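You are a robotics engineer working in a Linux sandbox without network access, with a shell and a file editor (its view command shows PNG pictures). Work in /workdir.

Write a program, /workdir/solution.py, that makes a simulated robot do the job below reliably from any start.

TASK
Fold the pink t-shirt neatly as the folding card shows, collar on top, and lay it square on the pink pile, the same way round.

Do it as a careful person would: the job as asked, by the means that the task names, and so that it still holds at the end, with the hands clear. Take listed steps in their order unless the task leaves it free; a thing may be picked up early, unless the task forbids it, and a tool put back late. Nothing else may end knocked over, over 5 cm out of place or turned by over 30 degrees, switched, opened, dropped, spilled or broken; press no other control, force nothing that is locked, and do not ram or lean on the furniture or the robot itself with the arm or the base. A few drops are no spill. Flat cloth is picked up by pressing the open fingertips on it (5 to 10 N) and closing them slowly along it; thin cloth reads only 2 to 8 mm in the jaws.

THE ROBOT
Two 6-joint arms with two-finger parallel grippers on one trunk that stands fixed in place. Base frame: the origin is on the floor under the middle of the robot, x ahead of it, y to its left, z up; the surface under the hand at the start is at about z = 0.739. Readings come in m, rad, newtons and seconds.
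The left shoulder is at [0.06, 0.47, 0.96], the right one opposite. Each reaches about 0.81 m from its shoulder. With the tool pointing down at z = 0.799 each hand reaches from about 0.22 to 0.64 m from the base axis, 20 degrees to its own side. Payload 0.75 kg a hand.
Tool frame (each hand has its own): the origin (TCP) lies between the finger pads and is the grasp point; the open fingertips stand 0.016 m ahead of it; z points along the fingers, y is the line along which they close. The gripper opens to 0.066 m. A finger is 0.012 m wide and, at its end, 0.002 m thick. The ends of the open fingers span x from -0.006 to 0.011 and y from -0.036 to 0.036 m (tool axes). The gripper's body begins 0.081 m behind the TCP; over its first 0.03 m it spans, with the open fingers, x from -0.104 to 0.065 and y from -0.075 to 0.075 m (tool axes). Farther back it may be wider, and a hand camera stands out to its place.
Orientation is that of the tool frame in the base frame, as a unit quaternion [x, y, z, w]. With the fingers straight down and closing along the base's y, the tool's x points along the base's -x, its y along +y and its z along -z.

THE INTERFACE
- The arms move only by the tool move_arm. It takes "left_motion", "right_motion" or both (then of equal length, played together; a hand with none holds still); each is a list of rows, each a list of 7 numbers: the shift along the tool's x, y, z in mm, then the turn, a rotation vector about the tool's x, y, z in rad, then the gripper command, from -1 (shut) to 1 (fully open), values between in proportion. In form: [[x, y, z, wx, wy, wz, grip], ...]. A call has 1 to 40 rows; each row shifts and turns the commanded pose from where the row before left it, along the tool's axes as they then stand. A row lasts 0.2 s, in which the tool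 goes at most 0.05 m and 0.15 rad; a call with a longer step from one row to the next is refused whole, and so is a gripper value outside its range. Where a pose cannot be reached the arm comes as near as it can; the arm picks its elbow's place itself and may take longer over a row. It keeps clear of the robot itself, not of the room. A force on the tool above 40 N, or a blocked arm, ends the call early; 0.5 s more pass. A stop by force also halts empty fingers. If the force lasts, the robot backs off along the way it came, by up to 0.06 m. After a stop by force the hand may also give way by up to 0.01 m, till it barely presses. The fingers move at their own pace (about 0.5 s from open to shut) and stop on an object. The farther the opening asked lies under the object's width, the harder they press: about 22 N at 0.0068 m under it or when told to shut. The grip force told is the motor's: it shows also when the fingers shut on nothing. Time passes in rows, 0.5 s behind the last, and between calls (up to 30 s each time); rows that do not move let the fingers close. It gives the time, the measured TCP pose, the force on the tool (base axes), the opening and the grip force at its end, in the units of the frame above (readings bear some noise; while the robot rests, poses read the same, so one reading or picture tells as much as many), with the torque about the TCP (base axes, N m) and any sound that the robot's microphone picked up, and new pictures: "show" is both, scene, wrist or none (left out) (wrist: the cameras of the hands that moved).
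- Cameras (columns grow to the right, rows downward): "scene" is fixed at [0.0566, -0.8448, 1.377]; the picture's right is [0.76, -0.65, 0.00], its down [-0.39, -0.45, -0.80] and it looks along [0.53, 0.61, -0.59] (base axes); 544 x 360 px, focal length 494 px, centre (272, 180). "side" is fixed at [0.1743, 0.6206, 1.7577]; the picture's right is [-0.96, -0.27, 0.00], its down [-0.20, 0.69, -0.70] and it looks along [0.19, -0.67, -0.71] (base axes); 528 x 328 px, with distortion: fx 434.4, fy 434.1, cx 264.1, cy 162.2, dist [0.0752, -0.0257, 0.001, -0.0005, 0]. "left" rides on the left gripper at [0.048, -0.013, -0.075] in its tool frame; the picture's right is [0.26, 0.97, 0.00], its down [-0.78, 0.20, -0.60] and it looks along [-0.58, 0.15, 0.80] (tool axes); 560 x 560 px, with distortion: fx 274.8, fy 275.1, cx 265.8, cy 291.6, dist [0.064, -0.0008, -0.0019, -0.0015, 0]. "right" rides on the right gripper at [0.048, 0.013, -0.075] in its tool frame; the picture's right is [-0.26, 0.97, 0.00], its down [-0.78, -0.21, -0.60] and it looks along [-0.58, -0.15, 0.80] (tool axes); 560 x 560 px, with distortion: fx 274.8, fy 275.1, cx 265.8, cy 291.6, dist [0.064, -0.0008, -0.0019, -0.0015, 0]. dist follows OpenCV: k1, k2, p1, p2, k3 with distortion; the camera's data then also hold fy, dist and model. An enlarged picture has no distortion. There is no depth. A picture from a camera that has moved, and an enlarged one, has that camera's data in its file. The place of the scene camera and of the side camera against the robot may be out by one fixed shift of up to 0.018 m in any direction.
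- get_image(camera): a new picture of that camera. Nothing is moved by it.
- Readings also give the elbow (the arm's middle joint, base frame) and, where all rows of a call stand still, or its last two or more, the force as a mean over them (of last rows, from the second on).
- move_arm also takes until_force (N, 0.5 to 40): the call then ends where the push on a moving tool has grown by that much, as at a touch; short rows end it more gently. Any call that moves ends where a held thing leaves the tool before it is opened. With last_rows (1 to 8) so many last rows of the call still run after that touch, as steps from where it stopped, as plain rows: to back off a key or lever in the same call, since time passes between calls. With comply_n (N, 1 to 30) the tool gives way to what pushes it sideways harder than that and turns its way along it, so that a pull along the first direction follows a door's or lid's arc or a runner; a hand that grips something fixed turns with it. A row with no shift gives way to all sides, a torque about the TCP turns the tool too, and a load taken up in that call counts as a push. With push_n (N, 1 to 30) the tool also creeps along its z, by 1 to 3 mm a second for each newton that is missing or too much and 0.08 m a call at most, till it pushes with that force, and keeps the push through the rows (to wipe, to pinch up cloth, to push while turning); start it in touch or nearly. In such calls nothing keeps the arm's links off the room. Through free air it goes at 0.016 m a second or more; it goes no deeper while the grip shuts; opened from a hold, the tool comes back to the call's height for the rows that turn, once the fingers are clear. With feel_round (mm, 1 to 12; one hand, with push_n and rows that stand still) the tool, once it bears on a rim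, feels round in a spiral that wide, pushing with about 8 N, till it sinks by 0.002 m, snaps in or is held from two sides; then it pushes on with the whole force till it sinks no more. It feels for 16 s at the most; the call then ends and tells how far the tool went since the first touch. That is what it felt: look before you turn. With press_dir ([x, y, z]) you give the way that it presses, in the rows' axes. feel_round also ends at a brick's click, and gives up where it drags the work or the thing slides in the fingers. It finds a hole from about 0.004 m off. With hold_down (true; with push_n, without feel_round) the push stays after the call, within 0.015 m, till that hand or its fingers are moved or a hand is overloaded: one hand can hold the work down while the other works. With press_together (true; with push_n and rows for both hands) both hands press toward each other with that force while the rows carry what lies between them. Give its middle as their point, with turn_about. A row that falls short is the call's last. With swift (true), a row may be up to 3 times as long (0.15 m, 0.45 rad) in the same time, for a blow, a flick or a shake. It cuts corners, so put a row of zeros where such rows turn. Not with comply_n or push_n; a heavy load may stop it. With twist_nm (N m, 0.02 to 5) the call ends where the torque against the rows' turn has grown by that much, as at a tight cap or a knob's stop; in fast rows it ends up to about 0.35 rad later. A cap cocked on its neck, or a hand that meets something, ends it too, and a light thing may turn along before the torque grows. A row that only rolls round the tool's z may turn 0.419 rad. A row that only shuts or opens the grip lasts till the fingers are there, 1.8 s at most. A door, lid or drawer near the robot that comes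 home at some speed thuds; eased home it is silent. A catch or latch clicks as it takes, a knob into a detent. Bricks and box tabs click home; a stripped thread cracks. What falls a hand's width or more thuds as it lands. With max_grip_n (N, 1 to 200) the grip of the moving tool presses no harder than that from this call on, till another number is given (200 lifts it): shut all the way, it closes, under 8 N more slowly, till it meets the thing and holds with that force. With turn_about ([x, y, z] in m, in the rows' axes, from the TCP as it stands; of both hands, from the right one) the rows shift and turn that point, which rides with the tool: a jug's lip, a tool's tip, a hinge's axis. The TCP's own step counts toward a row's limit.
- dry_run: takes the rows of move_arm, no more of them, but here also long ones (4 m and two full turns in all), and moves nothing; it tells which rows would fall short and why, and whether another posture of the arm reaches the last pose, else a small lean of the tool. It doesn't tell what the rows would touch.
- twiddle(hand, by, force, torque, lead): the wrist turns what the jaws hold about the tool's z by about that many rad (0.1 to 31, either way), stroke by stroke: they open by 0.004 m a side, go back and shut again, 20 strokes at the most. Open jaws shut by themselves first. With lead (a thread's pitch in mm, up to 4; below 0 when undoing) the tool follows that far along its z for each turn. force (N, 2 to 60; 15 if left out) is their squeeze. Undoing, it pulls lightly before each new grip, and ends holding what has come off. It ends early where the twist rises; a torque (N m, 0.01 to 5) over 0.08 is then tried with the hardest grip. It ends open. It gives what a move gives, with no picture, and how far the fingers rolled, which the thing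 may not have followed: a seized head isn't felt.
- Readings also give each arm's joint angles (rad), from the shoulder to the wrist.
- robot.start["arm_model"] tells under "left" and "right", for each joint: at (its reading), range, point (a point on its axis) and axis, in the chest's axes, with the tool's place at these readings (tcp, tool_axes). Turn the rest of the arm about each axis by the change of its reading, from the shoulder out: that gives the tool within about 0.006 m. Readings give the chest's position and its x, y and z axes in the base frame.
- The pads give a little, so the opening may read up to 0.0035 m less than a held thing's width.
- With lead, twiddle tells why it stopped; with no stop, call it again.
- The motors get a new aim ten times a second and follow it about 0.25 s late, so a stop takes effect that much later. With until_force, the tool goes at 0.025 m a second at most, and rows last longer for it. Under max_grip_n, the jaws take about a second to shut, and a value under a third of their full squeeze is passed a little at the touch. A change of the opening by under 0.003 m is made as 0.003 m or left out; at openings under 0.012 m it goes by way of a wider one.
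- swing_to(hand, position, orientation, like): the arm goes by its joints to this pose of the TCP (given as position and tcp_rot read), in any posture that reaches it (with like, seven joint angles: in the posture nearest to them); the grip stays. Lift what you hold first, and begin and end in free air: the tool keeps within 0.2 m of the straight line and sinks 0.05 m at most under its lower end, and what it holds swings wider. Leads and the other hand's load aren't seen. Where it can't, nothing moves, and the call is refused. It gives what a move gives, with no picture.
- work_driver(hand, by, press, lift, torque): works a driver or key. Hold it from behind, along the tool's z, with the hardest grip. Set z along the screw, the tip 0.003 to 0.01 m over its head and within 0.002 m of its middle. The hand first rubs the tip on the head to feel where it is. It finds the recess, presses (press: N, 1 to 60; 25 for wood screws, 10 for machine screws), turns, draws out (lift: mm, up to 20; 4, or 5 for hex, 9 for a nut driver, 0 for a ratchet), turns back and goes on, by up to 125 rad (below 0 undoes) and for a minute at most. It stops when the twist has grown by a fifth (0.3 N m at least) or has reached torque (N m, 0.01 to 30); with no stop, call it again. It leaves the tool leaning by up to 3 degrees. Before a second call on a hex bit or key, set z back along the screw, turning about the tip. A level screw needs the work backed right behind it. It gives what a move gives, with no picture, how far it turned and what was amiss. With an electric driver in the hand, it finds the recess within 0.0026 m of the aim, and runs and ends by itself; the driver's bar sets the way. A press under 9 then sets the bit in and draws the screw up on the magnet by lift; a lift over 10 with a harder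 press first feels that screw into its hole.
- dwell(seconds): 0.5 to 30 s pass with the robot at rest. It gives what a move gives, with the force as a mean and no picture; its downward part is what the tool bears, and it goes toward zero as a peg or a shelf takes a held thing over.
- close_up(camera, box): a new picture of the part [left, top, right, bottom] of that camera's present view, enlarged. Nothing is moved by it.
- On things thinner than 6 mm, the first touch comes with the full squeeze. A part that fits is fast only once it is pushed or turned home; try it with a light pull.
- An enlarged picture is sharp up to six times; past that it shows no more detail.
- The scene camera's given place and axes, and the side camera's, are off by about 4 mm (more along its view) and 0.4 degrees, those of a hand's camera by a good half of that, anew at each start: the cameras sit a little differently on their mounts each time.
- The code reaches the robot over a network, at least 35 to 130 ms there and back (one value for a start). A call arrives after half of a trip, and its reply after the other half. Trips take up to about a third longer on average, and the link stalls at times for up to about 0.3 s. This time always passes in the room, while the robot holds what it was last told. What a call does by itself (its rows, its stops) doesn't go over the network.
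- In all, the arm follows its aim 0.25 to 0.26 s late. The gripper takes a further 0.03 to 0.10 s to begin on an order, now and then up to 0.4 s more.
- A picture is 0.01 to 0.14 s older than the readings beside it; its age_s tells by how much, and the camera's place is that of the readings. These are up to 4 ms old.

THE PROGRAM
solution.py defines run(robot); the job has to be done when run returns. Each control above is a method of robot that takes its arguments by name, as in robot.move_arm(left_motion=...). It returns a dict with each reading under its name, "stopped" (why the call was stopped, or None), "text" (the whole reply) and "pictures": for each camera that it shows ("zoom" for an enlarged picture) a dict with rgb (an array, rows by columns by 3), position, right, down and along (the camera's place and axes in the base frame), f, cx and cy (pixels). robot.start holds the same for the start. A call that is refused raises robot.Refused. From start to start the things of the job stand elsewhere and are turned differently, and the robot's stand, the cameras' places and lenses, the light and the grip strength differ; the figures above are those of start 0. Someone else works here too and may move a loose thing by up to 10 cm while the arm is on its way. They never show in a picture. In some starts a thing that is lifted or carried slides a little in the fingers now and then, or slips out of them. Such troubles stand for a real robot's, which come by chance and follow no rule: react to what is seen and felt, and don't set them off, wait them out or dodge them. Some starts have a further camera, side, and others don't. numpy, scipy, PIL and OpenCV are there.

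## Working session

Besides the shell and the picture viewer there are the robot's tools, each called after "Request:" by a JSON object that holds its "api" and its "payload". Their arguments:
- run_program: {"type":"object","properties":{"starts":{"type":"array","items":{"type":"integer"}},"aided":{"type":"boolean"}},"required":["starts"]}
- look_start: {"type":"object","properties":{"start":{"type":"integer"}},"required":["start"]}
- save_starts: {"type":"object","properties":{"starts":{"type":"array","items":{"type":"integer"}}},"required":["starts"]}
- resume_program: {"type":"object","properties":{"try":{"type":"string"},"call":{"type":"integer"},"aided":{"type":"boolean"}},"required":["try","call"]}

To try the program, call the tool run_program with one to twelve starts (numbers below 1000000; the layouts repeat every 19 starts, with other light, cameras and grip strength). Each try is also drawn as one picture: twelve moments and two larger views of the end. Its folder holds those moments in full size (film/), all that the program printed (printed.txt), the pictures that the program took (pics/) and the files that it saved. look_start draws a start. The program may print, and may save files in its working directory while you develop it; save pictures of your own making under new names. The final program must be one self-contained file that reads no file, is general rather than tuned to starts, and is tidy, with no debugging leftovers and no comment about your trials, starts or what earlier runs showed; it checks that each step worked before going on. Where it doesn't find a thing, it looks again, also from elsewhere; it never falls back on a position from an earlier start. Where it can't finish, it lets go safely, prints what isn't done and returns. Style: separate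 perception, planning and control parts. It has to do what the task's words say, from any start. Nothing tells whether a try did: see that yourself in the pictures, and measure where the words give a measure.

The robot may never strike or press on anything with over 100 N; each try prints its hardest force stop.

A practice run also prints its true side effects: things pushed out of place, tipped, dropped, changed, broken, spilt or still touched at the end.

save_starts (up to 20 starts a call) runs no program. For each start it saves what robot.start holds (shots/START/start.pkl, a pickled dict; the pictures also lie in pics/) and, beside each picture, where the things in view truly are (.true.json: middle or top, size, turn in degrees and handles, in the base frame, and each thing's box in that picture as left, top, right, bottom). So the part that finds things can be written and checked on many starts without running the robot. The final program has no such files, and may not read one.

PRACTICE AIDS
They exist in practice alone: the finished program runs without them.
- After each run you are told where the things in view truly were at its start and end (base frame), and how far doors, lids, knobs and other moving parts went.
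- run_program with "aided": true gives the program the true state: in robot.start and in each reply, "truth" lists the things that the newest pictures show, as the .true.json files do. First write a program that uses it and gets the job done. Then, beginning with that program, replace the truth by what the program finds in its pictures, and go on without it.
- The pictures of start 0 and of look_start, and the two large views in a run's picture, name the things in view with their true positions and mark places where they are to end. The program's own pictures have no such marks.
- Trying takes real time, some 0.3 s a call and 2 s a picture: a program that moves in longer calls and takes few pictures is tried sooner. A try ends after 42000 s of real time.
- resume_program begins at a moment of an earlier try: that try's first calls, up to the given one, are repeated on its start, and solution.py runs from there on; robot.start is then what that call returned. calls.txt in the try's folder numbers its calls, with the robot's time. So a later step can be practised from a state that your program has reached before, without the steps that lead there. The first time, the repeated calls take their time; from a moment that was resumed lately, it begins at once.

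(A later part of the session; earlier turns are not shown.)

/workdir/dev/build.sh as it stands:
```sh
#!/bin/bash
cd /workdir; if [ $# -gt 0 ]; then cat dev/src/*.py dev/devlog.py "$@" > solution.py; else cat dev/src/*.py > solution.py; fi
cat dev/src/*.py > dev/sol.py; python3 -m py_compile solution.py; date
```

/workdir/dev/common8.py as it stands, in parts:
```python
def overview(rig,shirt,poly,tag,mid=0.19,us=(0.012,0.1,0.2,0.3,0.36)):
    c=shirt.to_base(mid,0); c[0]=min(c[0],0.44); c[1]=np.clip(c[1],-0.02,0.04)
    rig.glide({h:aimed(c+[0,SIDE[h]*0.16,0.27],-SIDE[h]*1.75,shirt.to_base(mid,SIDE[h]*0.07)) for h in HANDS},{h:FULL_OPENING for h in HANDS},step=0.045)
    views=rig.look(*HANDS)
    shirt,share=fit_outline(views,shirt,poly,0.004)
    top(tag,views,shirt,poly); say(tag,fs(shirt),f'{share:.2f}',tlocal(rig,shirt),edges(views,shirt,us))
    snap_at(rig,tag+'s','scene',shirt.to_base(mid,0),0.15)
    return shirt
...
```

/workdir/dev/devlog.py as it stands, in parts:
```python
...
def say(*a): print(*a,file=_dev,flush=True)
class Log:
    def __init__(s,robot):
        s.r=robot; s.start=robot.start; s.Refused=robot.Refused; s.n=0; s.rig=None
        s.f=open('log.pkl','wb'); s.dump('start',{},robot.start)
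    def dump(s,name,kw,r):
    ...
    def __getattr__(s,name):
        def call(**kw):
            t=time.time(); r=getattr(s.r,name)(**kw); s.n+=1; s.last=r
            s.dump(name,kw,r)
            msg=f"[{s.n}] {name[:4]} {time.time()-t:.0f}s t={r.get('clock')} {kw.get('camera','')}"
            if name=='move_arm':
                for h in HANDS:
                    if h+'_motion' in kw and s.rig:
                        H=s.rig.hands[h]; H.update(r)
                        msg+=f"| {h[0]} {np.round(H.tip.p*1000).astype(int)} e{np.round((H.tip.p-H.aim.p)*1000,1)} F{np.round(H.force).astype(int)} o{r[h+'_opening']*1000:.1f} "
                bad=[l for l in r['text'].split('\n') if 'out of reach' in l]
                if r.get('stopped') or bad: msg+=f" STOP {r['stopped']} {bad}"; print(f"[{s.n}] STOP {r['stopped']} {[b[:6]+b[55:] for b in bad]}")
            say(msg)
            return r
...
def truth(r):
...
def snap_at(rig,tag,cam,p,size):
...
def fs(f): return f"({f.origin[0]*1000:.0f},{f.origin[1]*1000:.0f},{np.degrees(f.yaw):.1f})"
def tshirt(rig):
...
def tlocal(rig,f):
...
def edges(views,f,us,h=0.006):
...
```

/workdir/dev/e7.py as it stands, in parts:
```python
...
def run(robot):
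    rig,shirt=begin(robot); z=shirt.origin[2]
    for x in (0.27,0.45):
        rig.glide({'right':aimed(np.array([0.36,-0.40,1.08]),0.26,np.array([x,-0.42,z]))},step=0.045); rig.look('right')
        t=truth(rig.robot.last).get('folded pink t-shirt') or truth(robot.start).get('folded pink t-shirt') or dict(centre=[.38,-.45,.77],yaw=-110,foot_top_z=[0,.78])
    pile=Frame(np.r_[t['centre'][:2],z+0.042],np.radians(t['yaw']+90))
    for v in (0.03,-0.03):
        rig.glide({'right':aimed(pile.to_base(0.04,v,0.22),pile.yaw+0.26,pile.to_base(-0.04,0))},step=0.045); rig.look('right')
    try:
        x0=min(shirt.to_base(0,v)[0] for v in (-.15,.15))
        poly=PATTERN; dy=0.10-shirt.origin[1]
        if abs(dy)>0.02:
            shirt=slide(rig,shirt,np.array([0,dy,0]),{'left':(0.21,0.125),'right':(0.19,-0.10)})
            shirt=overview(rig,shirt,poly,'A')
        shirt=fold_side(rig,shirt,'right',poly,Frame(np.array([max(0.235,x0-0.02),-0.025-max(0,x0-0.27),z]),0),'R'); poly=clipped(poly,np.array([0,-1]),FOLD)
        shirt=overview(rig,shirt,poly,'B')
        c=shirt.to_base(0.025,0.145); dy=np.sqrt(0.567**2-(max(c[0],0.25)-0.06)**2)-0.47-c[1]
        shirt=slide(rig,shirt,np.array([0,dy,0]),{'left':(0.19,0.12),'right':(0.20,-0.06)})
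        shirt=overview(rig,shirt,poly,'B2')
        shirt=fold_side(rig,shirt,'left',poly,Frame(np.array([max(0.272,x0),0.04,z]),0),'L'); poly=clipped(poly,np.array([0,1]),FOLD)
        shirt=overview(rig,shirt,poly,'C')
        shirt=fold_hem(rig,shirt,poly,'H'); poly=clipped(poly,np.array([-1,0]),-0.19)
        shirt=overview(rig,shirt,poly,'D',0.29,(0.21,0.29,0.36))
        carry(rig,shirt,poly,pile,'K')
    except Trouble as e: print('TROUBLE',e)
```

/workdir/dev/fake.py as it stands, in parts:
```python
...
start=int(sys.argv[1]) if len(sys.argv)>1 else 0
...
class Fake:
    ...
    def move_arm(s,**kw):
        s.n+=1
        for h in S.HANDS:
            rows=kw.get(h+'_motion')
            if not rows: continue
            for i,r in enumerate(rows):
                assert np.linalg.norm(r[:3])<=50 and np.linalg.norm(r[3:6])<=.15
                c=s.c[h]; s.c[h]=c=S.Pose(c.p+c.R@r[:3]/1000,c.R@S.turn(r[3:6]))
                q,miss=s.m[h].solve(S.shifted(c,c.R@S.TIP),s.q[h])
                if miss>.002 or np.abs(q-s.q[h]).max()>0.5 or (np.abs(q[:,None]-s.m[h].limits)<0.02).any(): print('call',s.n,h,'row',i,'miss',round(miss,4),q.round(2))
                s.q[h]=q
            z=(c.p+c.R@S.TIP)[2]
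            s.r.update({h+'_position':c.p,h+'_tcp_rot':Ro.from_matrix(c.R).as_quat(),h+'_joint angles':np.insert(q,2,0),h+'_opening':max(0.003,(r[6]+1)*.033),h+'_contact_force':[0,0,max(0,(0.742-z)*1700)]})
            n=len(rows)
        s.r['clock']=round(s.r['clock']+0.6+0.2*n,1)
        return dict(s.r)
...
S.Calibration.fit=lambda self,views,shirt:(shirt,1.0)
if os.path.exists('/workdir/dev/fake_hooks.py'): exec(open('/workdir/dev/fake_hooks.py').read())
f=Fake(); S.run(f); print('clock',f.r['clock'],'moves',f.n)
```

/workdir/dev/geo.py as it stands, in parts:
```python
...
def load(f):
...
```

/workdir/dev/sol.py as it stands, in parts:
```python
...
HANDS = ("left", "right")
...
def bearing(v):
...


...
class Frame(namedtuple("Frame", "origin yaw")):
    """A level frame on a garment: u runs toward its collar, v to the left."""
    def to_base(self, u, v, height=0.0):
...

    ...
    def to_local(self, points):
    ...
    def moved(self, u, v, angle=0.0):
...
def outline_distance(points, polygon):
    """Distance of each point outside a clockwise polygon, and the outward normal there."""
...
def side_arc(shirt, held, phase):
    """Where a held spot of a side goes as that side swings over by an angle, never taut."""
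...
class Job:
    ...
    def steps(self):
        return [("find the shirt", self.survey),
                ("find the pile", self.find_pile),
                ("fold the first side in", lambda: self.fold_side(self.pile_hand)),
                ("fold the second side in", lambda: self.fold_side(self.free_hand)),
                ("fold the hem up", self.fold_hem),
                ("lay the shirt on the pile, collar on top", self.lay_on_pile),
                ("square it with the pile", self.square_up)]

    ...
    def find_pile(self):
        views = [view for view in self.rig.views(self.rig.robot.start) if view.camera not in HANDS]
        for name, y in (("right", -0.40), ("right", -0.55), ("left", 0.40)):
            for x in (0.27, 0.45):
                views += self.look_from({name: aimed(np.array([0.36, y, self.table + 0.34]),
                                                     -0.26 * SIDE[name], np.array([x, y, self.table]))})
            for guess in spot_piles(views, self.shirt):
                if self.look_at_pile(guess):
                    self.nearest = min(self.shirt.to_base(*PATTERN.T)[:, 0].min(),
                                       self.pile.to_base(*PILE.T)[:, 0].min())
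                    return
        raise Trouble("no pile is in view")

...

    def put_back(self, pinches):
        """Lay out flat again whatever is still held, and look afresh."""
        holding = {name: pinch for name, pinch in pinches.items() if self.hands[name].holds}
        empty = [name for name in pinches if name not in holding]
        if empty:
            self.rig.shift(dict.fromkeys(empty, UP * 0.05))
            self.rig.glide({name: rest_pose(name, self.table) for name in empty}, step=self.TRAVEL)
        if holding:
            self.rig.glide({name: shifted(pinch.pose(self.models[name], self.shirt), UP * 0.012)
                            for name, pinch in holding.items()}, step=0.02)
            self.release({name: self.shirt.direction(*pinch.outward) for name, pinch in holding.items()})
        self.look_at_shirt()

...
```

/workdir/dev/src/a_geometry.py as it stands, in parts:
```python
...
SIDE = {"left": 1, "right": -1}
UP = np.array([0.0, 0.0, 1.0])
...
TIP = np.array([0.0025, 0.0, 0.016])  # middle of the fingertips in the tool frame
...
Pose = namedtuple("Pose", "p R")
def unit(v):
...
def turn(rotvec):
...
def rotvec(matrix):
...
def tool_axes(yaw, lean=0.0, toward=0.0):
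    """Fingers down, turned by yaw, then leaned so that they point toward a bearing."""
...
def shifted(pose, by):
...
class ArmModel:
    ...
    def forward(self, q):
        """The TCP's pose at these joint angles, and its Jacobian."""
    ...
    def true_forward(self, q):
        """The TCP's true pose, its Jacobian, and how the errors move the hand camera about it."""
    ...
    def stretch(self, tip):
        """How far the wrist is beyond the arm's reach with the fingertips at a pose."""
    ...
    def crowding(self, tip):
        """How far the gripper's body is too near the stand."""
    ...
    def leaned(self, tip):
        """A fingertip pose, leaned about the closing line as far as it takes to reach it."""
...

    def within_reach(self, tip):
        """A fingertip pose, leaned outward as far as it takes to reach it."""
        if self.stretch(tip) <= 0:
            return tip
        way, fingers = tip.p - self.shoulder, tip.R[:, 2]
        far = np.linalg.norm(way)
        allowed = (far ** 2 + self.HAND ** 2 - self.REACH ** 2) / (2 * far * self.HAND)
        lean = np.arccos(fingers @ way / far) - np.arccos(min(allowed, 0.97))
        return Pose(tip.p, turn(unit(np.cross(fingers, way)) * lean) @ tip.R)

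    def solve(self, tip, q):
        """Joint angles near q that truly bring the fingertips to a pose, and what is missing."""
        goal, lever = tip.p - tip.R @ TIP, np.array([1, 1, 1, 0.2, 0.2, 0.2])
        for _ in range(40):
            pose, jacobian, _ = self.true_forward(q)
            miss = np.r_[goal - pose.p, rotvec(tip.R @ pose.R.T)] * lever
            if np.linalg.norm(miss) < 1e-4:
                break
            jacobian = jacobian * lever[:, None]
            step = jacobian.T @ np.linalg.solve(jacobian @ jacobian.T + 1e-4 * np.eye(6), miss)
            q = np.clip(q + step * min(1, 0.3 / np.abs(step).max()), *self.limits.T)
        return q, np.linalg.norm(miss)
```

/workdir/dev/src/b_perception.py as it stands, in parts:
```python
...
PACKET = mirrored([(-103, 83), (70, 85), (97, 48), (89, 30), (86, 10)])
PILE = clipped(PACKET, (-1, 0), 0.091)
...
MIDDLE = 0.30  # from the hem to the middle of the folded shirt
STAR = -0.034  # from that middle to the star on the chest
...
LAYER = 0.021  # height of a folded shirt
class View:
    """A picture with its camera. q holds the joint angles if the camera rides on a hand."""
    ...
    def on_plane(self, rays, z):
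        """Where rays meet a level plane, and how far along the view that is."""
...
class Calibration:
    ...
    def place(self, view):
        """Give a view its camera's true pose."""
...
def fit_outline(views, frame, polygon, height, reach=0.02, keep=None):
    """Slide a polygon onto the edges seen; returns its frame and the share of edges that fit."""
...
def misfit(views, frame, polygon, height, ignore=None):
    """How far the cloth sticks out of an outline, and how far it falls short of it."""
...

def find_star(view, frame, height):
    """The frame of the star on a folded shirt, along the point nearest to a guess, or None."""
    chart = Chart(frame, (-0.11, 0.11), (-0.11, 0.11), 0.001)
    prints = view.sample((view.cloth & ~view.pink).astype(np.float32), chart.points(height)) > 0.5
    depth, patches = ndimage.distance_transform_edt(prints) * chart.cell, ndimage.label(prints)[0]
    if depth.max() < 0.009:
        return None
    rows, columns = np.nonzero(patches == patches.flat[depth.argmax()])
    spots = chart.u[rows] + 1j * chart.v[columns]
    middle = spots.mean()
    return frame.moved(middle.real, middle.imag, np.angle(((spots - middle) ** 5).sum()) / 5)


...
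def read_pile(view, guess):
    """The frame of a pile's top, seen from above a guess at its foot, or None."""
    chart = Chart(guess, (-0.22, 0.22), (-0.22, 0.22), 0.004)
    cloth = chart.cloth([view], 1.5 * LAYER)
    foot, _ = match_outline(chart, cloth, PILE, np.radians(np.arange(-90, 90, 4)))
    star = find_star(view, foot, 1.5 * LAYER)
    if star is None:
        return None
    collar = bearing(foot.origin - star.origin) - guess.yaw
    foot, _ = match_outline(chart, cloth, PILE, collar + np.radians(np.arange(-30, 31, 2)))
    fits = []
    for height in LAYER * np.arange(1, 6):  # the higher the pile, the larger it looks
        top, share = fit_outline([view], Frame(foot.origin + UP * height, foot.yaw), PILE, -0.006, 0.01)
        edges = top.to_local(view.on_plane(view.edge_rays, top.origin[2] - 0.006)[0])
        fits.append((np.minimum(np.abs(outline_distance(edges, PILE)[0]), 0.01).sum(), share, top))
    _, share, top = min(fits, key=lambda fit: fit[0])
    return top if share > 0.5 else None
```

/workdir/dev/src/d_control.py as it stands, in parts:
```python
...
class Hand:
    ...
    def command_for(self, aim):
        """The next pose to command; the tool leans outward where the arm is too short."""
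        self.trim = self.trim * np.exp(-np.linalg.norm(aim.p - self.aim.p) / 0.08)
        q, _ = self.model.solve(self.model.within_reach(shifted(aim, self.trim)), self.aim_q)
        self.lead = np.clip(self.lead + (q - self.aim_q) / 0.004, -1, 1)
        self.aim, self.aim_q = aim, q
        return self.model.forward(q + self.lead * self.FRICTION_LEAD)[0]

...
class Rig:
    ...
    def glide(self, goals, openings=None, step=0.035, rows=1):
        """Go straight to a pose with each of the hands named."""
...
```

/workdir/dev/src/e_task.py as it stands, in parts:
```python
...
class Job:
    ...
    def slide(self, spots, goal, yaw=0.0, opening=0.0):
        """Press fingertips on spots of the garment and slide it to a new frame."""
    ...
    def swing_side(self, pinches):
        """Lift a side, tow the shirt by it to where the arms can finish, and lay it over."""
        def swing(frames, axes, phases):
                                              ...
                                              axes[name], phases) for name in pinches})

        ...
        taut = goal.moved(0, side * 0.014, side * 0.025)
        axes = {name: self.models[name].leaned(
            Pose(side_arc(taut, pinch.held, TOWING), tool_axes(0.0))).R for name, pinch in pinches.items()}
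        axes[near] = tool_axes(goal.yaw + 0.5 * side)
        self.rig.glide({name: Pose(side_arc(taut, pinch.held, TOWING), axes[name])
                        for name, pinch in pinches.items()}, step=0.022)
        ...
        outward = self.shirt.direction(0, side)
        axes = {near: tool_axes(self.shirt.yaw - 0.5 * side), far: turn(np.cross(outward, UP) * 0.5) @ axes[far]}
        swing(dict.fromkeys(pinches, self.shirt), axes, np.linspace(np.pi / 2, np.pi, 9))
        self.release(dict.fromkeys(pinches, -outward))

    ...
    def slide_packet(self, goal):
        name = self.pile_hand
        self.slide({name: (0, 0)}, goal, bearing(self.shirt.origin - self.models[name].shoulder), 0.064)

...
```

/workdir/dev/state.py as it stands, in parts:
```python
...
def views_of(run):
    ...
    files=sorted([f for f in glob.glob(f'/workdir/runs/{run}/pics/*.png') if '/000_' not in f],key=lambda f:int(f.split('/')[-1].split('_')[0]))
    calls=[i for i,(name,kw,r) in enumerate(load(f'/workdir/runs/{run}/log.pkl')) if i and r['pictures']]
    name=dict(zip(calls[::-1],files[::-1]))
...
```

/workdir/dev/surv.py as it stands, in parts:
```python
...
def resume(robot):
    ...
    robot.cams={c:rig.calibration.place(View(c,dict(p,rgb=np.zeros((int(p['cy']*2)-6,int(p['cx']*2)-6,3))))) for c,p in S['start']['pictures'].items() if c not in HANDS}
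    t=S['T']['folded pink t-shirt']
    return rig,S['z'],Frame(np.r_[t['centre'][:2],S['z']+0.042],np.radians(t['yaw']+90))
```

```bash
cd /workdir && cat > /tmp/v.py <<'E'
import sys,time; sys.path.insert(0,'/workdir/dev')
from state import *
for s in (0,1,3,8,11,13):
    run=f'008_start{s}'; vs=views_of(run); V={v.n:v for v in vs}; L=load(f'runs/{run}/log.pkl')
    t=max([t for t in L[24][2]['truth'] if t['name'].startswith('folded')],key=lambda t:t['centre'][2]); z=t['centre'][2]-0.031
    f=Frame(np.r_[t['centre'][:2],z],np.radians(t['yaw']+90)); o=[]
    for n in (24,26):
        c=[]; hs=np.arange(0.015,0.06,0.002)
        for h in hs:
            top,_=fit_outline([V[n]],f,PILE,h,0.01); e=top.to_local(V[n].on_plane(V[n].edge_rays,z+h)[0]); c.append(np.minimum(np.abs(outline_distance(e,PILE)[0]),.01).sum())
        o.append(hs[np.argmin(c)].round(3))
    print(s,o)
E
python3 /tmp/v.py
python3 - <<'E'
p='/workdir/dev/devlog.py'; s=open(p).read()
s=s.replace("""; print(f"[{s.n}] STOP {r['stopped']} {[b[:6]+b[55:] for b in bad]}")""","")
open(p,'w').write(s)
E
cat > dev/hooks.py <<'E'
_J=[]; _stage=['A',0]
def tag():
    _stage[1]+=1; return f'{_stage[0]}{_stage[1]}'
def hook(owner,name,before=None,after=None):
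    f=getattr(owner,name) if owner else globals()[name]
    def g(*a,**k):
        if before: before(*a,**k)
        try: r=f(*a,**k)
        except Trouble as e: say('TROUBLE',name,e); raise
        if after: after(r,*a,**k)
        return r
    setattr(owner,name,g) if owner else globals().__setitem__(name,g)
def stage(n): _stage[:]=[n,0]; say('==',n)
def _init(r,job,robot):
    _J.append(job); robot.rig=job.rig
def _surveyed(r,job):
    job.rig.robot.cams={c:job.rig.calibration.place(View(c,p)) for c,p in job.rig.robot.start['pictures'].items() if c not in HANDS}
    say('calib',fs(job.shirt),job.table,tlocal(job.rig,job.shirt))
def save_state(job):
    r=job.rig; pk=lambda f:None if f is None else tuple(f)
    last=dict(r.robot.last_move,pictures={})
    pickle.dump(dict(start=dict(r.robot.start),last=last,errors={h:m.errors for h,m in r.models.items()},fixed=r.calibration.fixed,
        hands={h:dict(command=tuple(H.command),aim=tuple(H.aim),aim_q=H.aim_q,lead=H.lead,trim=H.trim,opening=H.opening) for h,H in r.hands.items()},
        job={k:(('F',tuple(v)) if isinstance(v,Frame) else ('V',v)) for k,v in vars(job).items() if k not in ('rig','hands','models')}),open(f'state_{r.robot.n}.pkl','wb'))
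def _refound(r,views,frame,poly,h):
    job=_J[0]; f,share=r; t=tag(); small=poly[:,0].min()<-0.05
    if small: top(t,views,f,poly,h,(-.16,.16),(-.16,.16),0.0007); f=f.moved(-MIDDLE,0)
    else: top(t,views,f,poly)
    say(t,'n',job.rig.robot.n,fs(frame),fs(r[0]),f'{share:.2f}',np.round(np.array(misfit(views,r[0],poly,h,job.pile))*1000),tlocal(job.rig,f),edges(views,f,(0.21,0.29,0.36) if small else (0.02,0.1,0.2,0.3,0.36)))
    save_state(job)
def _star(r,view,frame,h):
    job=_J[0]
    if _stage[0]!='E': return
    t=tag(); top(t,[view],frame,PILE,0.008,(-.16,.16),(-.16,.16),0.0007); snap_at(job.rig,t+'s','scene',frame.origin,0.12); T=tshirt(job.rig)
    if r: say(t,'star',np.round(frame.to_local(r.moved(-STAR,0).origin)*1000),round(np.degrees(r.yaw-frame.yaw),1),np.round(np.array(misfit([view],frame,PACKET,0.008))*1000))
    P=truth(job.rig.robot.last).get('folded pink t-shirt')
    if T and P:
        f=Frame(np.r_[P['centre'][:2],P['foot_top_z'][1]],np.radians(P['yaw']+90)); say(t,'true',np.round(f.to_local(np.array(T['corners']))*1000).astype(int).tolist(),tlocal(job.rig,f))
def _release(job,ways,*a):
    c=np.mean([job.hands[h].aim.p for h in ways],axis=0); snap_at(job.rig,_stage[0]+'rel','scene',c,0.17)
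    say('release',fs(job.shirt),tlocal(job.rig,job.shirt))
    _stage[:]=[_stage[0]+'x',0]
hook(Job,'__init__',after=_init); hook(Job,'survey',after=_surveyed); hook(None,'refind',after=_refound); hook(None,'find_star',after=_star)
hook(Job,'fold_side',lambda job,near:stage(near[0].upper())); hook(Job,'fold_hem',lambda job:stage('H')); hook(Job,'lay_on_pile',lambda job:stage('P')); hook(Job,'square_up',lambda job:stage('E'))
hook(Job,'release',_release); hook(Job,'put_back',lambda job,p:say('PUTBACK'))
hook(Job,'take',after=lambda seen,job,P:say('took',{h:(np.round(job.shirt.to_local(seen[h].to_base(*P[h].edge))*1000-P[h].edge*1000).tolist(),job.hands[h].read_opening) for h in P}))
hook(Job,'look_at_pile',after=lambda r,job,g:say('pile',r,job.pile and (fs(job.pile),round(job.pile.origin[2]-job.table,3))))
hook(Job,'slide',lambda job,spots,goal,*a:say('slide',fs(job.shirt),fs(goal)))
_run=run
def run(robot): _run(Log(robot))
E
sed -i "s/            if name=='move_arm':/            if name=='move_arm':\n                s.last_move=r/" dev/devlog.py
cat > dev/fake_hooks.py <<'E'
import json,glob
T={}
for f in glob.glob(f'/workdir/shots/{start%19}/**/*.true.json',recursive=True):
    d=json.load(open(f)); d=d if isinstance(d,list) else d.get('things',d)
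    for t in sorted(d,key=lambda t:t['centre'][2]): T[t['name']]=t
t=T['folded pink t-shirt']; P=S.Frame(np.r_[t['centre'][:2],0.782],np.radians(t['yaw']+90))
S.spot_piles=lambda *a:[P]; S.read_pile=lambda *a:P; S.misfit=lambda *a:(0.0,0.0); S.find_star=lambda v,f,h:f.moved(S.STAR,0)
S.top=lambda *a,**k:None; S.edges=lambda *a,**k:''
_m=Fake.move_arm
def move(s,**kw):
    r=_m(s,**kw)
    for h in S.HANDS:
        c=s.c[h]; t=c.p+c.R@S.TIP; yaw=abs(S.bearing(-c.R[:,0]))
        if h+'_motion' in kw and t[2]<0.82 and t[0]-0.11*c.R[0,2]<(0.243 if yaw<0.8 else 0.255): print('call',s.n,h,'STAND',t.round(3),c.R[0,2].round(2))
    return r
Fake.move_arm=move
E
dev/build.sh dev/hooks.py; for s in $(seq 0 18); do echo -n "$s: "; python3 dev/fake.py $s 2>&1 | grep -v ^Done | tail -4 | cut -c1-150; done
```

```text
0 [np.float64(0.035), np.float64(0.023)]
1 [np.float64(0.037), np.float64(0.027)]
3 [np.float64(0.037), np.float64(0.027)]
8 [np.float64(0.037), np.float64(0.025)]
11 [np.float64(0.039), np.float64(0.029)]
13 [np.float64(0.037), np.float64(0.027)]
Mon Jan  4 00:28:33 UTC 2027
0: call 36 right STAND [0.308 0.14  0.771] 0.64
call 53 right row 1 miss 0.0 [0.56 1.21 0.73 0.35 0.45 2.13]
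call 63 right row 0 miss 0.0 [ 0.75  1.2   0.7   0.    0.62 -0.01]
clock 152.6 moves 82
1: call 57 right row 1 miss 0.007 [0.68 1.22 0.75 0.02 0.16 0.66]
call 58 right row 0 miss 0.0069 [0.68 1.22 0.71 0.01 0.26 0.67]
call 58 right row 1 miss 0.0069 [0.68 1.22 0.7  0.   0.33 0.68]
clock 182.6 moves 100
2: call 6 left row 7 miss 0.0 [ 0.78  0.19  1.98  0.23  0.16 -0.01]
call 27 left STAND [ 0.308 -0.14   0.771] 0.64
call 46 right STAND [0.308 0.14  0.771] 0.64
clock 176.2 moves 95
3: call 44 right STAND [0.306 0.14  0.771] 0.62
call 46 right STAND [0.31  0.061 0.751] 0.61
call 47 right STAND [0.31  0.051 0.756] 0.61
clock 172.6 moves 93
4: call 28 left STAND [ 0.303 -0.051  0.756] 0.56
call 44 right STAND [0.308 0.14  0.771] 0.64
call 47 left row 1 miss 0.0001 [0.77 1.2  0.69 0.01 0.56 0.27]
clock 170.8 moves 91
5: call 50 right row 0 miss 0.0069 [0.69 1.22 0.72 0.01 0.37 0.68]
call 50 right row 1 miss 0.0069 [0.68 1.22 0.72 0.01 0.3  0.66]
call 51 right row 0 miss 0.0 [0.68 1.21 0.7  0.01 0.36 0.67]
clock 174.6 moves 90
6: call 50 right row 1 miss 0.0068 [0.69 1.22 0.71 0.01 0.38 0.68]
call 50 right row 2 miss 0.0069 [0.68 1.22 0.72 0.01 0.3  0.66]
call 51 right row 0 miss 0.0 [0.68 1.21 0.7  0.01 0.36 0.67]
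clock 176.8 moves 93
7: call 26 left STAND [ 0.312 -0.061  0.751] 0.63
call 27 left STAND [ 0.312 -0.051  0.756] 0.63
call 43 right STAND [0.308 0.14  0.771] 0.64
clock 170.0 moves 91
8: call 38 right STAND [0.312 0.061 0.751] 0.64
call 39 right STAND [0.312 0.051 0.756] 0.64
call 41 right row 5 miss 0.0001 [ 0.99  0.31  1.86 -0.33  0.27  0.7 ]
clock 150.0 moves 81
9: call 44 right STAND [0.308 0.14  0.771] 0.64
call 46 right STAND [0.312 0.061 0.751] 0.63
call 47 right STAND [0.312 0.051 0.756] 0.63
clock 166.0 moves 90
10: call 58 right row 1 miss 0.007 [0.68 1.22 0.75 0.02 0.16 0.66]
call 59 right row 0 miss 0.0069 [0.68 1.22 0.71 0.01 0.26 0.67]
call 59 right row 1 miss 0.0069 [0.68 1.22 0.7  0.   0.33 0.68]
clock 181.4 moves 101
11: call 44 right row 0 miss 0.0068 [0.7  1.22 0.71 0.01 0.38 0.69]
call 44 right row 1 miss 0.0069 [0.68 1.22 0.72 0.01 0.3  0.66]
call 45 right row 0 miss 0.0 [0.68 1.2  0.7  0.01 0.36 0.67]
clock 162.4 moves 87
12: call 23 left STAND [ 0.303 -0.051  0.756] 0.56
call 39 right STAND [0.308 0.14  0.771] 0.64
call 42 left row 1 miss 0.0001 [0.77 1.2  0.69 0.01 0.56 0.27]
clock 159.4 moves 83
13: call 62 right row 1 miss 0.007 [0.68 1.22 0.75 0.02 0.16 0.66]
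call 63 right row 0 miss 0.0069 [0.68 1.22 0.71 0.01 0.26 0.67]
call 63 right row 1 miss 0.0069 [0.68 1.22 0.7  0.   0.33 0.68]
clock 189.6 moves 106
14: call 26 left STAND [ 0.294 -0.062  0.753] 0.51
call 27 left STAND [ 0.294 -0.051  0.756] 0.51
call 43 right STAND [0.308 0.14  0.771] 0.64
clock 169.0 moves 91
15: call 45 right STAND [0.304 0.104 0.786] 0.58
call 46 right STAND [0.303 0.062 0.752] 0.58
call 47 right STAND [0.303 0.051 0.756] 0.58
clock 172.8 moves 92
16: call 28 left STAND [ 0.308 -0.051  0.756] 0.6
call 44 right STAND [0.308 0.14  0.771] 0.64
call 47 left row 1 miss 0.0001 [0.77 1.2  0.69 0.01 0.56 0.27]
clock 172.2 moves 93
17: call 60 right row 1 miss 0.0067 [0.56 1.22 0.72 0.4  0.34 2.07]
call 69 right row 0 miss 0.0 [ 0.73  1.21  0.7   0.    0.55 -0.01]
call 70 right row 0 miss 0.0 [ 0.73  1.22  0.7   0.    0.55 -0.01]
clock 168.2 moves 88
18: call 45 right STAND [0.312 0.061 0.751] 0.64
call 46 right STAND [0.312 0.051 0.756] 0.64
call 48 right row 5 miss 0.0001 [ 0.99  0.31  1.86 -0.33  0.27  0.7 ]
clock 167.8 moves 90
```

```bash
cd /workdir && python3 - <<'E'
p='/workdir/dev/src/b_perception.py'; s=open(p).read()
s=s.replace("PILE, -0.006, 0.01)","PILE, -LAYER / 2, 0.01)").replace("top.origin[2] - 0.006)","top.origin[2] - LAYER / 2)")
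open(p,'w').write(s)
p='/workdir/dev/src/a_geometry.py'; s=open(p).read()
a=s.index("    def within_reach")
s=s[:a]+'''    def within_reach(self, tip):
        """A fingertip pose, leaned as far as it takes to clear the stand and to reach it."""
        for _ in range(3):
            tip = Pose(tip.p, turn([0, np.clip(self.crowding(tip) / 0.14, 0, 0.3), 0]) @ tip.R)
            if self.stretch(tip) > 0:
                way, fingers = tip.p - self.shoulder, tip.R[:, 2]
                far = np.linalg.norm(way)
                allowed = (far ** 2 + self.HAND ** 2 - self.REACH ** 2) / (2 * far * self.HAND)
                lean = np.arccos(fingers @ way / far) - np.arccos(min(allowed, 0.97))
                tip = Pose(tip.p, turn(unit(np.cross(fingers, way)) * lean) @ tip.R)
        return tip

    def solve(self, tip, q):
        """Joint angles near q that truly bring the fingertips to a pose; its place comes first."""
        low, high = self.limits.T + [[0.015], [-0.015]]
        weight = np.array([1, 1, 1, 0.03, 0.03, 0.03])
        for _ in range(40):
            tool, jacobian, _ = self.true_forward(q)
            miss = np.r_[tip.p - tool.p - tool.R @ TIP, rotvec(tip.R @ tool.R.T)] * weight
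            jacobian[:3] += np.cross(jacobian[3:].T, tool.R @ TIP).T
            jacobian *= weight[:, None]
            for _ in range(2):
                step = jacobian.T @ np.linalg.solve(jacobian @ jacobian.T + 1e-5 * np.eye(6), miss)
                jacobian[:, ((q <= low) & (step < 0)) | ((q >= high) & (step > 0))] = 0
            if np.abs(step).max() < 1e-4:
                break
            q = np.clip(q + step * min(1, 0.15 / np.abs(step).max()), low, high)
        return q
'''
open(p,'w').write(s)
p='/workdir/dev/src/d_control.py'; s=open(p).read()
s=s.replace("q, _ = self.model.solve","q = self.model.solve")
open(p,'w').write(s)
p='/workdir/dev/src/e_task.py'; s=open(p).read()
a=s.index("        axes = {name: self.models[name].leaned(\n"); b=s.index("        self.rig.glide({name: Pose(side_arc(taut")
s=s[:a]+"        axes = {near: tool_axes(goal.yaw + 0.5 * side), far: tool_axes(goal.yaw)}\n"+s[b:]
s=s.replace("""        axes = {near: tool_axes(self.shirt.yaw - 0.5 * side), far: turn(np.cross(outward, UP) * 0.5) @ axes[far]}
""","""        axes = {near: tool_axes(goal.yaw - 0.5 * side), far: tool_axes(goal.yaw, 0.5, bearing(outward))}
""")
s=s.replace("""        self.slide({name: (0, 0)}, goal, bearing(self.shirt.origin - self.models[name].shoulder), 0.064)""","""        self.slide({name: (-0.015, 0.01 * SIDE[name])}, goal,
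                   bearing(self.shirt.origin - self.models[name].shoulder), 0.064)""")
open(p,'w').write(s)
p='/workdir/dev/fake.py'; s=open(p).read()
s=s.replace("q,miss=s.m[h].solve(S.shifted(c,c.R@S.TIP),s.q[h])","q=s.m[h].solve(S.shifted(c,c.R@S.TIP),s.q[h]); miss=np.linalg.norm(s.m[h].forward(q)[0].p-c.p)").replace("<0.02).any()","<0.004).any()")
open(p,'w').write(s)
p='/workdir/dev/fake_hooks.py'; s=open(p).read()
s=s.replace("    return r\n","""        H=S._J[0].hands[h]
        if h+'_motion' in kw and np.linalg.norm(H.aim.p-t)>0.012: print('call',s.n,h,'OFF',H.aim.p.round(3),t.round(3))
    return r
""")
open(p,'w').write(s)
E
dev/build.sh dev/hooks.py; for s in $(seq 0 18); do echo -n "$s: "; python3 dev/fake.py $s 2>&1 | grep -v ^Done | tail -4 | cut -c1-150; done; grep slide /tmp/fake_start{1,2,13,15,17}/dev.txt
```

```text
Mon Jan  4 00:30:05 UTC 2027
0: call 6 left row 6 miss 0.0 [ 0.66  0.04  2.17 -0.31  0.14  0.35]
call 6 right row 6 miss 0.0 [ 0.75  0.16  2.01 -0.11  0.16  0.25]
call 6 right row 7 miss 0.0 [ 0.81  0.17  1.99 -0.53  0.21  0.81]
clock 152.4 moves 82
1: call 6 right row 7 miss 0.0 [ 0.79  0.11  2.08  0.31  0.14 -0.08]
call 6 right row 8 miss 0.0 [ 0.84  0.12  2.06 -0.13  0.15  0.49]
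clock 176.4 moves 92
2: call 6 left row 7 miss 0.0 [ 0.78  0.19  1.98  0.22  0.16 -0.  ]
call 6 left row 8 miss 0.0 [ 0.82  0.2   1.95 -0.15  0.19  0.5 ]
clock 176.0 moves 95
3: clock 172.6 moves 93
4: call 6 left row 7 miss 0.0 [ 0.82  0.12  2.06 -0.33  0.16  0.65]
call 6 right row 5 miss 0.0 [ 0.66 -0.02  2.22 -0.23  0.19  0.14]
call 6 right row 6 miss 0.0 [ 0.73 -0.    2.2  -0.61  0.23  0.67]
clock 170.6 moves 91
5: call 6 right row 6 miss 0.0 [ 0.76  0.07  2.14  0.22  0.13 -0.05]
call 6 right row 7 miss 0.0 [ 0.82  0.08  2.11 -0.39  0.16  0.71]
call 7 right row 0 miss 0.0 [ 0.81  0.    2.06 -0.18  0.39  0.61]
clock 175.0 moves 90
6: call 6 right row 9 miss 0.0 [0.83 0.12 2.05 0.13 0.17 0.36]
clock 177.0 moves 93
7: call 6 right row 6 miss 0.0 [ 0.71  0.02  2.19 -0.21  0.12  0.31]
call 6 right row 7 miss 0.0 [ 0.77  0.03  2.17 -0.63  0.17  0.88]
call 7 right row 0 miss 0.0 [ 0.76 -0.04  2.1  -0.25  0.39  0.62]
clock 170.0 moves 91
8: call 6 left row 5 miss 0.0 [ 0.61  0.01  2.2  -0.45  0.2   0.28]
call 6 right row 6 miss 0.0 [ 0.75  0.21  1.95  0.27  0.17 -0.1 ]
call 6 right row 7 miss 0.0 [ 0.8   0.22  1.92 -0.13  0.2   0.44]
clock 146.6 moves 77
9: call 6 right row 6 miss 0.0 [ 0.75  0.02  2.19 -0.17  0.12  0.31]
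call 6 right row 7 miss 0.0 [ 0.81  0.04  2.17 -0.64  0.17  0.92]
call 7 right row 0 miss 0.0 [ 0.79 -0.04  2.1  -0.25  0.39  0.65]
clock 166.2 moves 90
10: call 6 right row 6 miss 0.0 [ 0.78  0.09  2.12  0.2   0.12 -0.02]
call 6 right row 7 miss 0.0 [ 0.83  0.1   2.09 -0.35  0.15  0.68]
call 7 right row 0 miss 0.0 [ 0.81  0.02  2.03 -0.13  0.39  0.58]
clock 175.4 moves 93
11: clock 162.4 moves 87
12: clock 158.8 moves 82
13: clock 183.2 moves 98
14: call 6 right row 5 miss 0.0 [ 0.67 -0.03  2.25  0.06  0.14 -0.11]
call 6 right row 6 miss 0.0 [ 0.74 -0.02  2.23 -0.49  0.16  0.59]
call 7 right row 0 miss 0.0 [ 0.78 -0.07  2.14 -0.39  0.42  0.75]
clock 169.2 moves 91
15: call 6 left row 9 miss 0.0 [ 0.85  0.14  2.03 -0.04  0.18  0.54]
clock 172.0 moves 91
16: call 6 right row 6 miss 0.0 [ 0.73  0.06  2.15 -0.35  0.15  0.45]
call 6 right row 7 miss 0.0 [ 0.79  0.07  2.12 -0.71  0.2   0.96]
call 7 right row 0 miss 0.0 [ 0.78 -0.    2.06 -0.33  0.41  0.7 ]
clock 172.0 moves 93
17: call 6 left row 6 miss 0.0 [ 0.72  0.2   1.96  0.19  0.16 -0.06]
call 6 left row 7 miss 0.0 [ 0.76  0.21  1.94 -0.2   0.19  0.46]
call 6 right row 5 miss 0.0 [ 0.61  0.06  2.14 -0.34  0.18  0.19]
clock 166.8 moves 87
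18: call 6 right row 6 miss 0.0 [ 0.71 -0.01  2.22  0.01  0.13  0.09]
call 6 right row 7 miss 0.0 [ 0.77  0.    2.21 -0.51  0.16  0.77]
call 7 right row 0 miss 0.0 [ 0.76 -0.07  2.14 -0.21  0.39  0.59]
clock 168.0 moves 90
/tmp/fake_start1/dev.txt:slide (222,42,8.0) (230,91,2.5)
/tmp/fake_start1/dev.txt:slide (245,-12,0.0) (258,-95,0.0)
/tmp/fake_start1/dev.txt:slide (274,12,0.0) (290,0,0.0)
/tmp/fake_start1/dev.txt:slide (513,0,0.0) (528,-167,-7.5)
/tmp/fake_start2/dev.txt:slide (261,-129,4.0) (287,93,0.0)
/tmp/fake_start2/dev.txt:slide (287,-12,0.0) (287,-95,0.0)
/tmp/fake_start2/dev.txt:slide (526,12,0.0) (329,-313,-0.4)
/tmp/fake_start13/dev.txt:slide (196,-106,-4.0) (226,97,0.0)
/tmp/fake_start13/dev.txt:slide (243,-12,0.0) (255,-95,0.0)
/tmp/fake_start13/dev.txt:slide (271,12,0.0) (290,0,0.0)
/tmp/fake_start13/dev.txt:slide (469,0,0.0) (368,-270,-7.5)
/tmp/fake_start15/dev.txt:slide (206,-81,-4.0) (233,97,0.0)
/tmp/fake_start15/dev.txt:slide (249,-12,0.0) (262,-95,0.0)
/tmp/fake_start15/dev.txt:slide (495,12,0.0) (436,-318,-6.6)
/tmp/fake_start17/dev.txt:slide (306,-75,0.0) (288,96,0.0)
/tmp/fake_start17/dev.txt:slide (287,-12,0.0) (287,-95,0.0)
/tmp/fake_start17/dev.txt:slide (592,12,0.0) (441,-176,-7.5)
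```

Request:
{"api": "run_program", "payload": {"starts": [1,2,3,4,5,7,12,13,15,16,17,18], "aided": true}}

```text
start 1: the program ran to its end; ended at 241 s after 165 calls; force stops 0; side effects: none; picture: runs/011_start1/film.png
truly, at the start (base frame, m): pink t-shirt middle [0.425, 0.074, 0.743], its own corners (two of the hem, then the upper outer ends) [[0.234, -0.094, 0.742], [0.208, 0.206, 0.743], [0.506, 0.312, 0.744], [0.546, -0.147, 0.744]], the middle of its top edge [0.604, 0.09, 0.742], 100% lying open; folded pink t-shirt middle [0.5, -0.379, 0.771], turned -109.0 degrees; folded pink t-shirt middle [0.502, -0.377, 0.751], turned -111.0 degrees
truly, at the end (base frame, m): pink t-shirt middle [0.516, -0.162, 0.752], its own corners (two of the hem, then the upper outer ends) [[0.61, -0.219, 0.756], [0.619, -0.142, 0.746], [0.527, -0.217, 0.751], [0.529, -0.114, 0.752]], the middle of its top edge [0.612, -0.176, 0.742], 27% lying open; folded pink t-shirt middle [0.5, -0.379, 0.771], turned -109.0 degrees; folded pink t-shirt middle [0.502, -0.377, 0.751], turned -111.0 degrees
Not done: lay the shirt on the pile, collar on top; square it with the pile. Reason: the cloth's edge is not under the fingers.

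start 2: the program ran to its end; ended at 251 s after 176 calls; force stops 0; side effects: none; picture: runs/011_start2/film.png
truly, at the start (base frame, m): pink t-shirt middle [0.454, -0.11, 0.748], its own corners (two of the hem, then the upper outer ends) [[0.257, -0.27, 0.747], [0.242, 0.03, 0.748], [0.544, 0.125, 0.749], [0.567, -0.335, 0.749]], the middle of its top edge [0.634, -0.101, 0.747], 100% lying open; folded pink t-shirt middle [0.327, -0.517, 0.776], turned -87.0 degrees; folded pink t-shirt middle [0.332, -0.508, 0.756], turned -89.0 degrees
truly, at the end (base frame, m): pink t-shirt middle [0.316, -0.315, 0.758], its own corners (two of the hem, then the upper outer ends) [[0.417, -0.356, 0.759], [0.419, -0.273, 0.754], [0.331, -0.368, 0.755], [0.327, -0.283, 0.761]], the middle of its top edge [0.414, -0.313, 0.747], 27% lying open; folded pink t-shirt middle [0.327, -0.517, 0.776], turned -87.0 degrees; folded pink t-shirt middle [0.332, -0.508, 0.756], turned -89.0 degrees
Not done: lay the shirt on the pile, collar on top; square it with the pile. Reason: the cloth's edge is not under the fingers.

start 3: the program ran to its end; ended at 242 s after 169 calls; force stops 0; side effects: none; picture: runs/011_start3/film.png
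truly, at the start (base frame, m): pink t-shirt middle [0.426, -0.112, 0.736], its own corners (two of the hem, then the upper outer ends) [[0.205, -0.238, 0.736], [0.239, 0.061, 0.736], [0.552, 0.105, 0.737], [0.5, -0.352, 0.737]], the middle of its top edge [0.605, -0.132, 0.735], 100% lying open; folded pink t-shirt middle [0.379, -0.537, 0.764], turned -83.0 degrees; folded pink t-shirt middle [0.385, -0.53, 0.744], turned -86.0 degrees; folding card middle [0.686, -0.485, 0.866], turned -86.0 degrees
truly, at the end (base frame, m): pink t-shirt middle [0.352, -0.331, 0.746], its own corners (two of the hem, then the upper outer ends) [[0.452, -0.37, 0.741], [0.442, -0.29, 0.742], [0.381, -0.379, 0.743], [0.368, -0.295, 0.751]], the middle of its top edge [0.454, -0.324, 0.735], 28% lying open; folded pink t-shirt middle [0.379, -0.537, 0.764], turned -83.0 degrees; folded pink t-shirt middle [0.385, -0.53, 0.744], turned -86.0 degrees
Not done: lay the shirt on the pile, collar on top; square it with the pile. Reason: the cloth's edge is not under the fingers.

start 4: the program ran to its end; ended at 232 s after 168 calls; force stops 0; side effects: none; picture: runs/011_start4/film.png
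truly, at the start (base frame, m): pink t-shirt middle [0.452, -0.059, 0.746], its own corners (two of the hem, then the upper outer ends) [[0.246, -0.208, 0.745], [0.248, 0.093, 0.746], [0.555, 0.17, 0.746], [0.551, -0.29, 0.746]], the middle of its top edge [0.632, -0.06, 0.745], 100% lying open; folded pink t-shirt middle [0.405, -0.519, 0.774], turned -111.0 degrees; folded pink t-shirt middle [0.409, -0.517, 0.753], turned -114.0 degrees
truly, at the end (base frame, m): pink t-shirt middle [0.429, -0.297, 0.756], its own corners (two of the hem, then the upper outer ends) [[0.512, -0.357, 0.753], [0.527, -0.266, 0.755], [0.438, -0.351, 0.752], [0.445, -0.264, 0.76]], the middle of its top edge [0.531, -0.317, 0.745], 28% lying open; folded pink t-shirt middle [0.405, -0.519, 0.774], turned -111.0 degrees; folded pink t-shirt middle [0.409, -0.517, 0.753], turned -114.0 degrees
Not done: lay the shirt on the pile, collar on top; square it with the pile. Reason: the cloth's edge is not under the fingers.

start 5: the program ran to its end; ended at 226 s after 170 calls; force stops 0; side effects: none; picture: runs/011_start5/film.png
truly, at the start (base frame, m): pink t-shirt middle [0.413, 0.034, 0.743], its own corners (two of the hem, then the upper outer ends) [[0.199, -0.103, 0.742], [0.219, 0.197, 0.743], [0.529, 0.257, 0.743], [0.499, -0.203, 0.743]], the middle of its top edge [0.593, 0.022, 0.742], 100% lying open; folded pink t-shirt middle [0.406, -0.392, 0.771], turned -115.0 degrees; folded pink t-shirt middle [0.408, -0.391, 0.75], turned -118.0 degrees; folding card middle [0.724, -0.333, 0.873], turned -100.0 degrees
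truly, at the end (base frame, m): pink t-shirt middle [0.394, -0.392, 0.791], its own corners (two of the hem, then the upper outer ends) [[0.511, -0.381, 0.787], [0.465, -0.483, 0.792], [0.438, -0.356, 0.791], [0.385, -0.438, 0.794]], the middle of its top edge [0.485, -0.428, 0.789], 28% lying open; folded pink t-shirt middle [0.41, -0.427, 0.771], turned -119.0 degrees; folded pink t-shirt middle [0.414, -0.412, 0.75], turned -121.0 degrees
Done: the shirt is folded and lies square on the pile.

start 7: the program ran to its end; ended at 241 s after 175 calls; force stops 0; side effects: none; picture: runs/011_start7/film.png
truly, at the start (base frame, m): pink t-shirt middle [0.446, -0.051, 0.744], its own corners (two of the hem, then the upper outer ends) [[0.269, -0.233, 0.744], [0.219, 0.064, 0.744], [0.508, 0.193, 0.745], [0.584, -0.261, 0.745]], the middle of its top edge [0.624, -0.02, 0.744], 100% lying open; folded pink t-shirt middle [0.403, -0.452, 0.772], turned -68.0 degrees; folded pink t-shirt middle [0.405, -0.441, 0.752], turned -71.0 degrees
truly, at the end (base frame, m): pink t-shirt middle [0.324, -0.262, 0.754], its own corners (two of the hem, then the upper outer ends) [[0.419, -0.269, 0.758], [0.398, -0.197, 0.749], [0.356, -0.301, 0.751], [0.326, -0.217, 0.756]], the middle of its top edge [0.422, -0.232, 0.744], 28% lying open; folded pink t-shirt middle [0.403, -0.452, 0.772], turned -68.0 degrees; folded pink t-shirt middle [0.405, -0.441, 0.752], turned -71.0 degrees
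Not done: lay the shirt on the pile, collar on top; square it with the pile. Reason: the cloth's edge is not under the fingers.

start 12: the program ran to its end; ended at 236 s after 160 calls; force stops 0; side effects: none; picture: runs/011_start12/film.png
truly, at the start (base frame, m): pink t-shirt middle [0.465, 0.091, 0.747], its own corners (two of the hem, then the upper outer ends) [[0.286, -0.089, 0.747], [0.239, 0.208, 0.748], [0.529, 0.334, 0.748], [0.601, -0.121, 0.748]], the middle of its top edge [0.643, 0.119, 0.747], 100% lying open; folded pink t-shirt middle [0.405, -0.286, 0.776], turned -89.0 degrees; folded pink t-shirt middle [0.41, -0.281, 0.755], turned -92.0 degrees
truly, at the end (base frame, m): pink t-shirt middle [0.394, -0.089, 0.757], its own corners (two of the hem, then the upper outer ends) [[0.491, -0.129, 0.754], [0.491, -0.053, 0.752], [0.41, -0.148, 0.755], [0.407, -0.049, 0.758]], the middle of its top edge [0.496, -0.091, 0.747], 28% lying open; folded pink t-shirt middle [0.405, -0.286, 0.776], turned -89.0 degrees; folded pink t-shirt middle [0.41, -0.281, 0.755], turned -92.0 degrees
Not done: lay the shirt on the pile, collar on top; square it with the pile. Reason: the cloth's edge is not under the fingers.

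start 13: the program ran to its end; ended at 230 s after 175 calls; force stops 0; side effects: none; picture: runs/011_start13/film.png
truly, at the start (base frame, m): pink t-shirt middle [0.405, -0.123, 0.74], its own corners (two of the hem, then the upper outer ends) [[0.182, -0.243, 0.74], [0.223, 0.055, 0.741], [0.537, 0.092, 0.741], [0.474, -0.364, 0.741]], the middle of its top edge [0.584, -0.147, 0.74], 100% lying open; folded pink t-shirt middle [0.34, -0.482, 0.769], turned -109.0 degrees; folded pink t-shirt middle [0.344, -0.479, 0.748], turned -112.0 degrees
truly, at the end (base frame, m): pink t-shirt middle [0.326, -0.479, 0.791], its own corners (two of the hem, then the upper outer ends) [[0.426, -0.475, 0.791], [0.389, -0.559, 0.786], [0.373, -0.447, 0.796], [0.343, -0.522, 0.79]], the middle of its top edge [0.42, -0.515, 0.785], 29% lying open; folded pink t-shirt middle [0.341, -0.487, 0.769], turned -109.0 degrees; folded pink t-shirt middle [0.346, -0.484, 0.748], turned -112.0 degrees
Done: the shirt is folded and lies square on the pile.

start 15: the program ran to its end; ended at 233 s after 166 calls; force stops 0; side effects: none; picture: runs/011_start15/film.png
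truly, at the start (base frame, m): pink t-shirt middle [0.415, -0.084, 0.736], its own corners (two of the hem, then the upper outer ends) [[0.203, -0.225, 0.736], [0.217, 0.076, 0.736], [0.527, 0.141, 0.737], [0.505, -0.319, 0.737]], the middle of its top edge [0.595, -0.092, 0.736], 100% lying open; folded pink t-shirt middle [0.409, -0.549, 0.764], turned -123.0 degrees; folded pink t-shirt middle [0.41, -0.544, 0.744], turned -125.0 degrees
truly, at the end (base frame, m): pink t-shirt middle [0.396, -0.551, 0.783], its own corners (two of the hem, then the upper outer ends) [[0.508, -0.56, 0.781], [0.441, -0.655, 0.784], [0.445, -0.525, 0.785], [0.401, -0.587, 0.784]], the middle of its top edge [0.484, -0.596, 0.777], 29% lying open
Done: the shirt is folded and lies square on the pile.

start 16: the program ran to its end; ended at 236 s after 185 calls; force stops 0; side effects: none; picture: runs/011_start16/film.png
truly, at the start (base frame, m): pink t-shirt middle [0.463, -0.007, 0.742], its own corners (two of the hem, then the upper outer ends) [[0.257, -0.155, 0.742], [0.26, 0.146, 0.743], [0.567, 0.222, 0.743], [0.562, -0.238, 0.743]], the middle of its top edge [0.643, -0.009, 0.742], 100% lying open; folded pink t-shirt middle [0.453, -0.518, 0.771], turned -65.0 degrees; folded pink t-shirt middle [0.454, -0.507, 0.75], turned -67.0 degrees
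truly, at the end (base frame, m): pink t-shirt middle [0.443, -0.522, 0.793], its own corners (two of the hem, then the upper outer ends) [[0.517, -0.438, 0.784], [0.546, -0.533, 0.79], [0.448, -0.465, 0.791], [0.466, -0.539, 0.793]], the middle of its top edge [0.533, -0.48, 0.785], 28% lying open; folded pink t-shirt middle [0.456, -0.52, 0.771], turned -65.0 degrees; folded pink t-shirt middle [0.457, -0.509, 0.75], turned -67.0 degrees
Done: the shirt is folded and lies square on the pile.

start 17: the program ran to its end; ended at 260 s after 201 calls; force stops 0; side effects: none; picture: runs/011_start17/film.png
truly, at the start (base frame, m): pink t-shirt middle [0.508, -0.069, 0.736], its own corners (two of the hem, then the upper outer ends) [[0.299, -0.214, 0.736], [0.307, 0.087, 0.736], [0.615, 0.159, 0.737], [0.603, -0.302, 0.737]], the middle of its top edge [0.688, -0.073, 0.735], 100% lying open; folded pink t-shirt middle [0.413, -0.388, 0.764], turned -109.0 degrees; folded pink t-shirt middle [0.416, -0.386, 0.744], turned -112.0 degrees
truly, at the end (base frame, m): pink t-shirt middle [0.393, -0.382, 0.784], its own corners (two of the hem, then the upper outer ends) [[0.509, -0.34, 0.78], [0.462, -0.473, 0.78], [0.431, -0.351, 0.781], [0.402, -0.418, 0.783]], the middle of its top edge [0.491, -0.408, 0.778], 30% lying open; folded pink t-shirt middle [0.413, -0.411, 0.764], turned -106.0 degrees; folded pink t-shirt middle [0.419, -0.39, 0.744], turned -112.0 degrees
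Done: the shirt is folded and lies square on the pile.

start 18: the program ran to its end; ended at 225 s after 161 calls; force stops 0; side effects: none; picture: runs/011_start18/film.png
truly, at the start (base frame, m): pink t-shirt middle [0.42, -0.037, 0.747], its own corners (two of the hem, then the upper outer ends) [[0.243, -0.22, 0.747], [0.193, 0.077, 0.747], [0.481, 0.207, 0.748], [0.558, -0.247, 0.748]], the middle of its top edge [0.597, -0.007, 0.747], 100% lying open; folded pink t-shirt middle [0.416, -0.388, 0.775], turned -61.0 degrees; folded pink t-shirt middle [0.417, -0.379, 0.755], turned -63.0 degrees
truly, at the end (base frame, m): pink t-shirt middle [0.411, -0.395, 0.797], its own corners (two of the hem, then the upper outer ends) [[0.485, -0.309, 0.802], [0.514, -0.394, 0.798], [0.409, -0.344, 0.795], [0.427, -0.407, 0.794]], the middle of its top edge [0.495, -0.346, 0.796], 28% lying open; folded pink t-shirt middle [0.416, -0.388, 0.775], turned -61.0 degrees; folded pink t-shirt middle [0.417, -0.379, 0.755], turned -63.0 degrees
Done: the shirt is folded and lies square on the pile.
```

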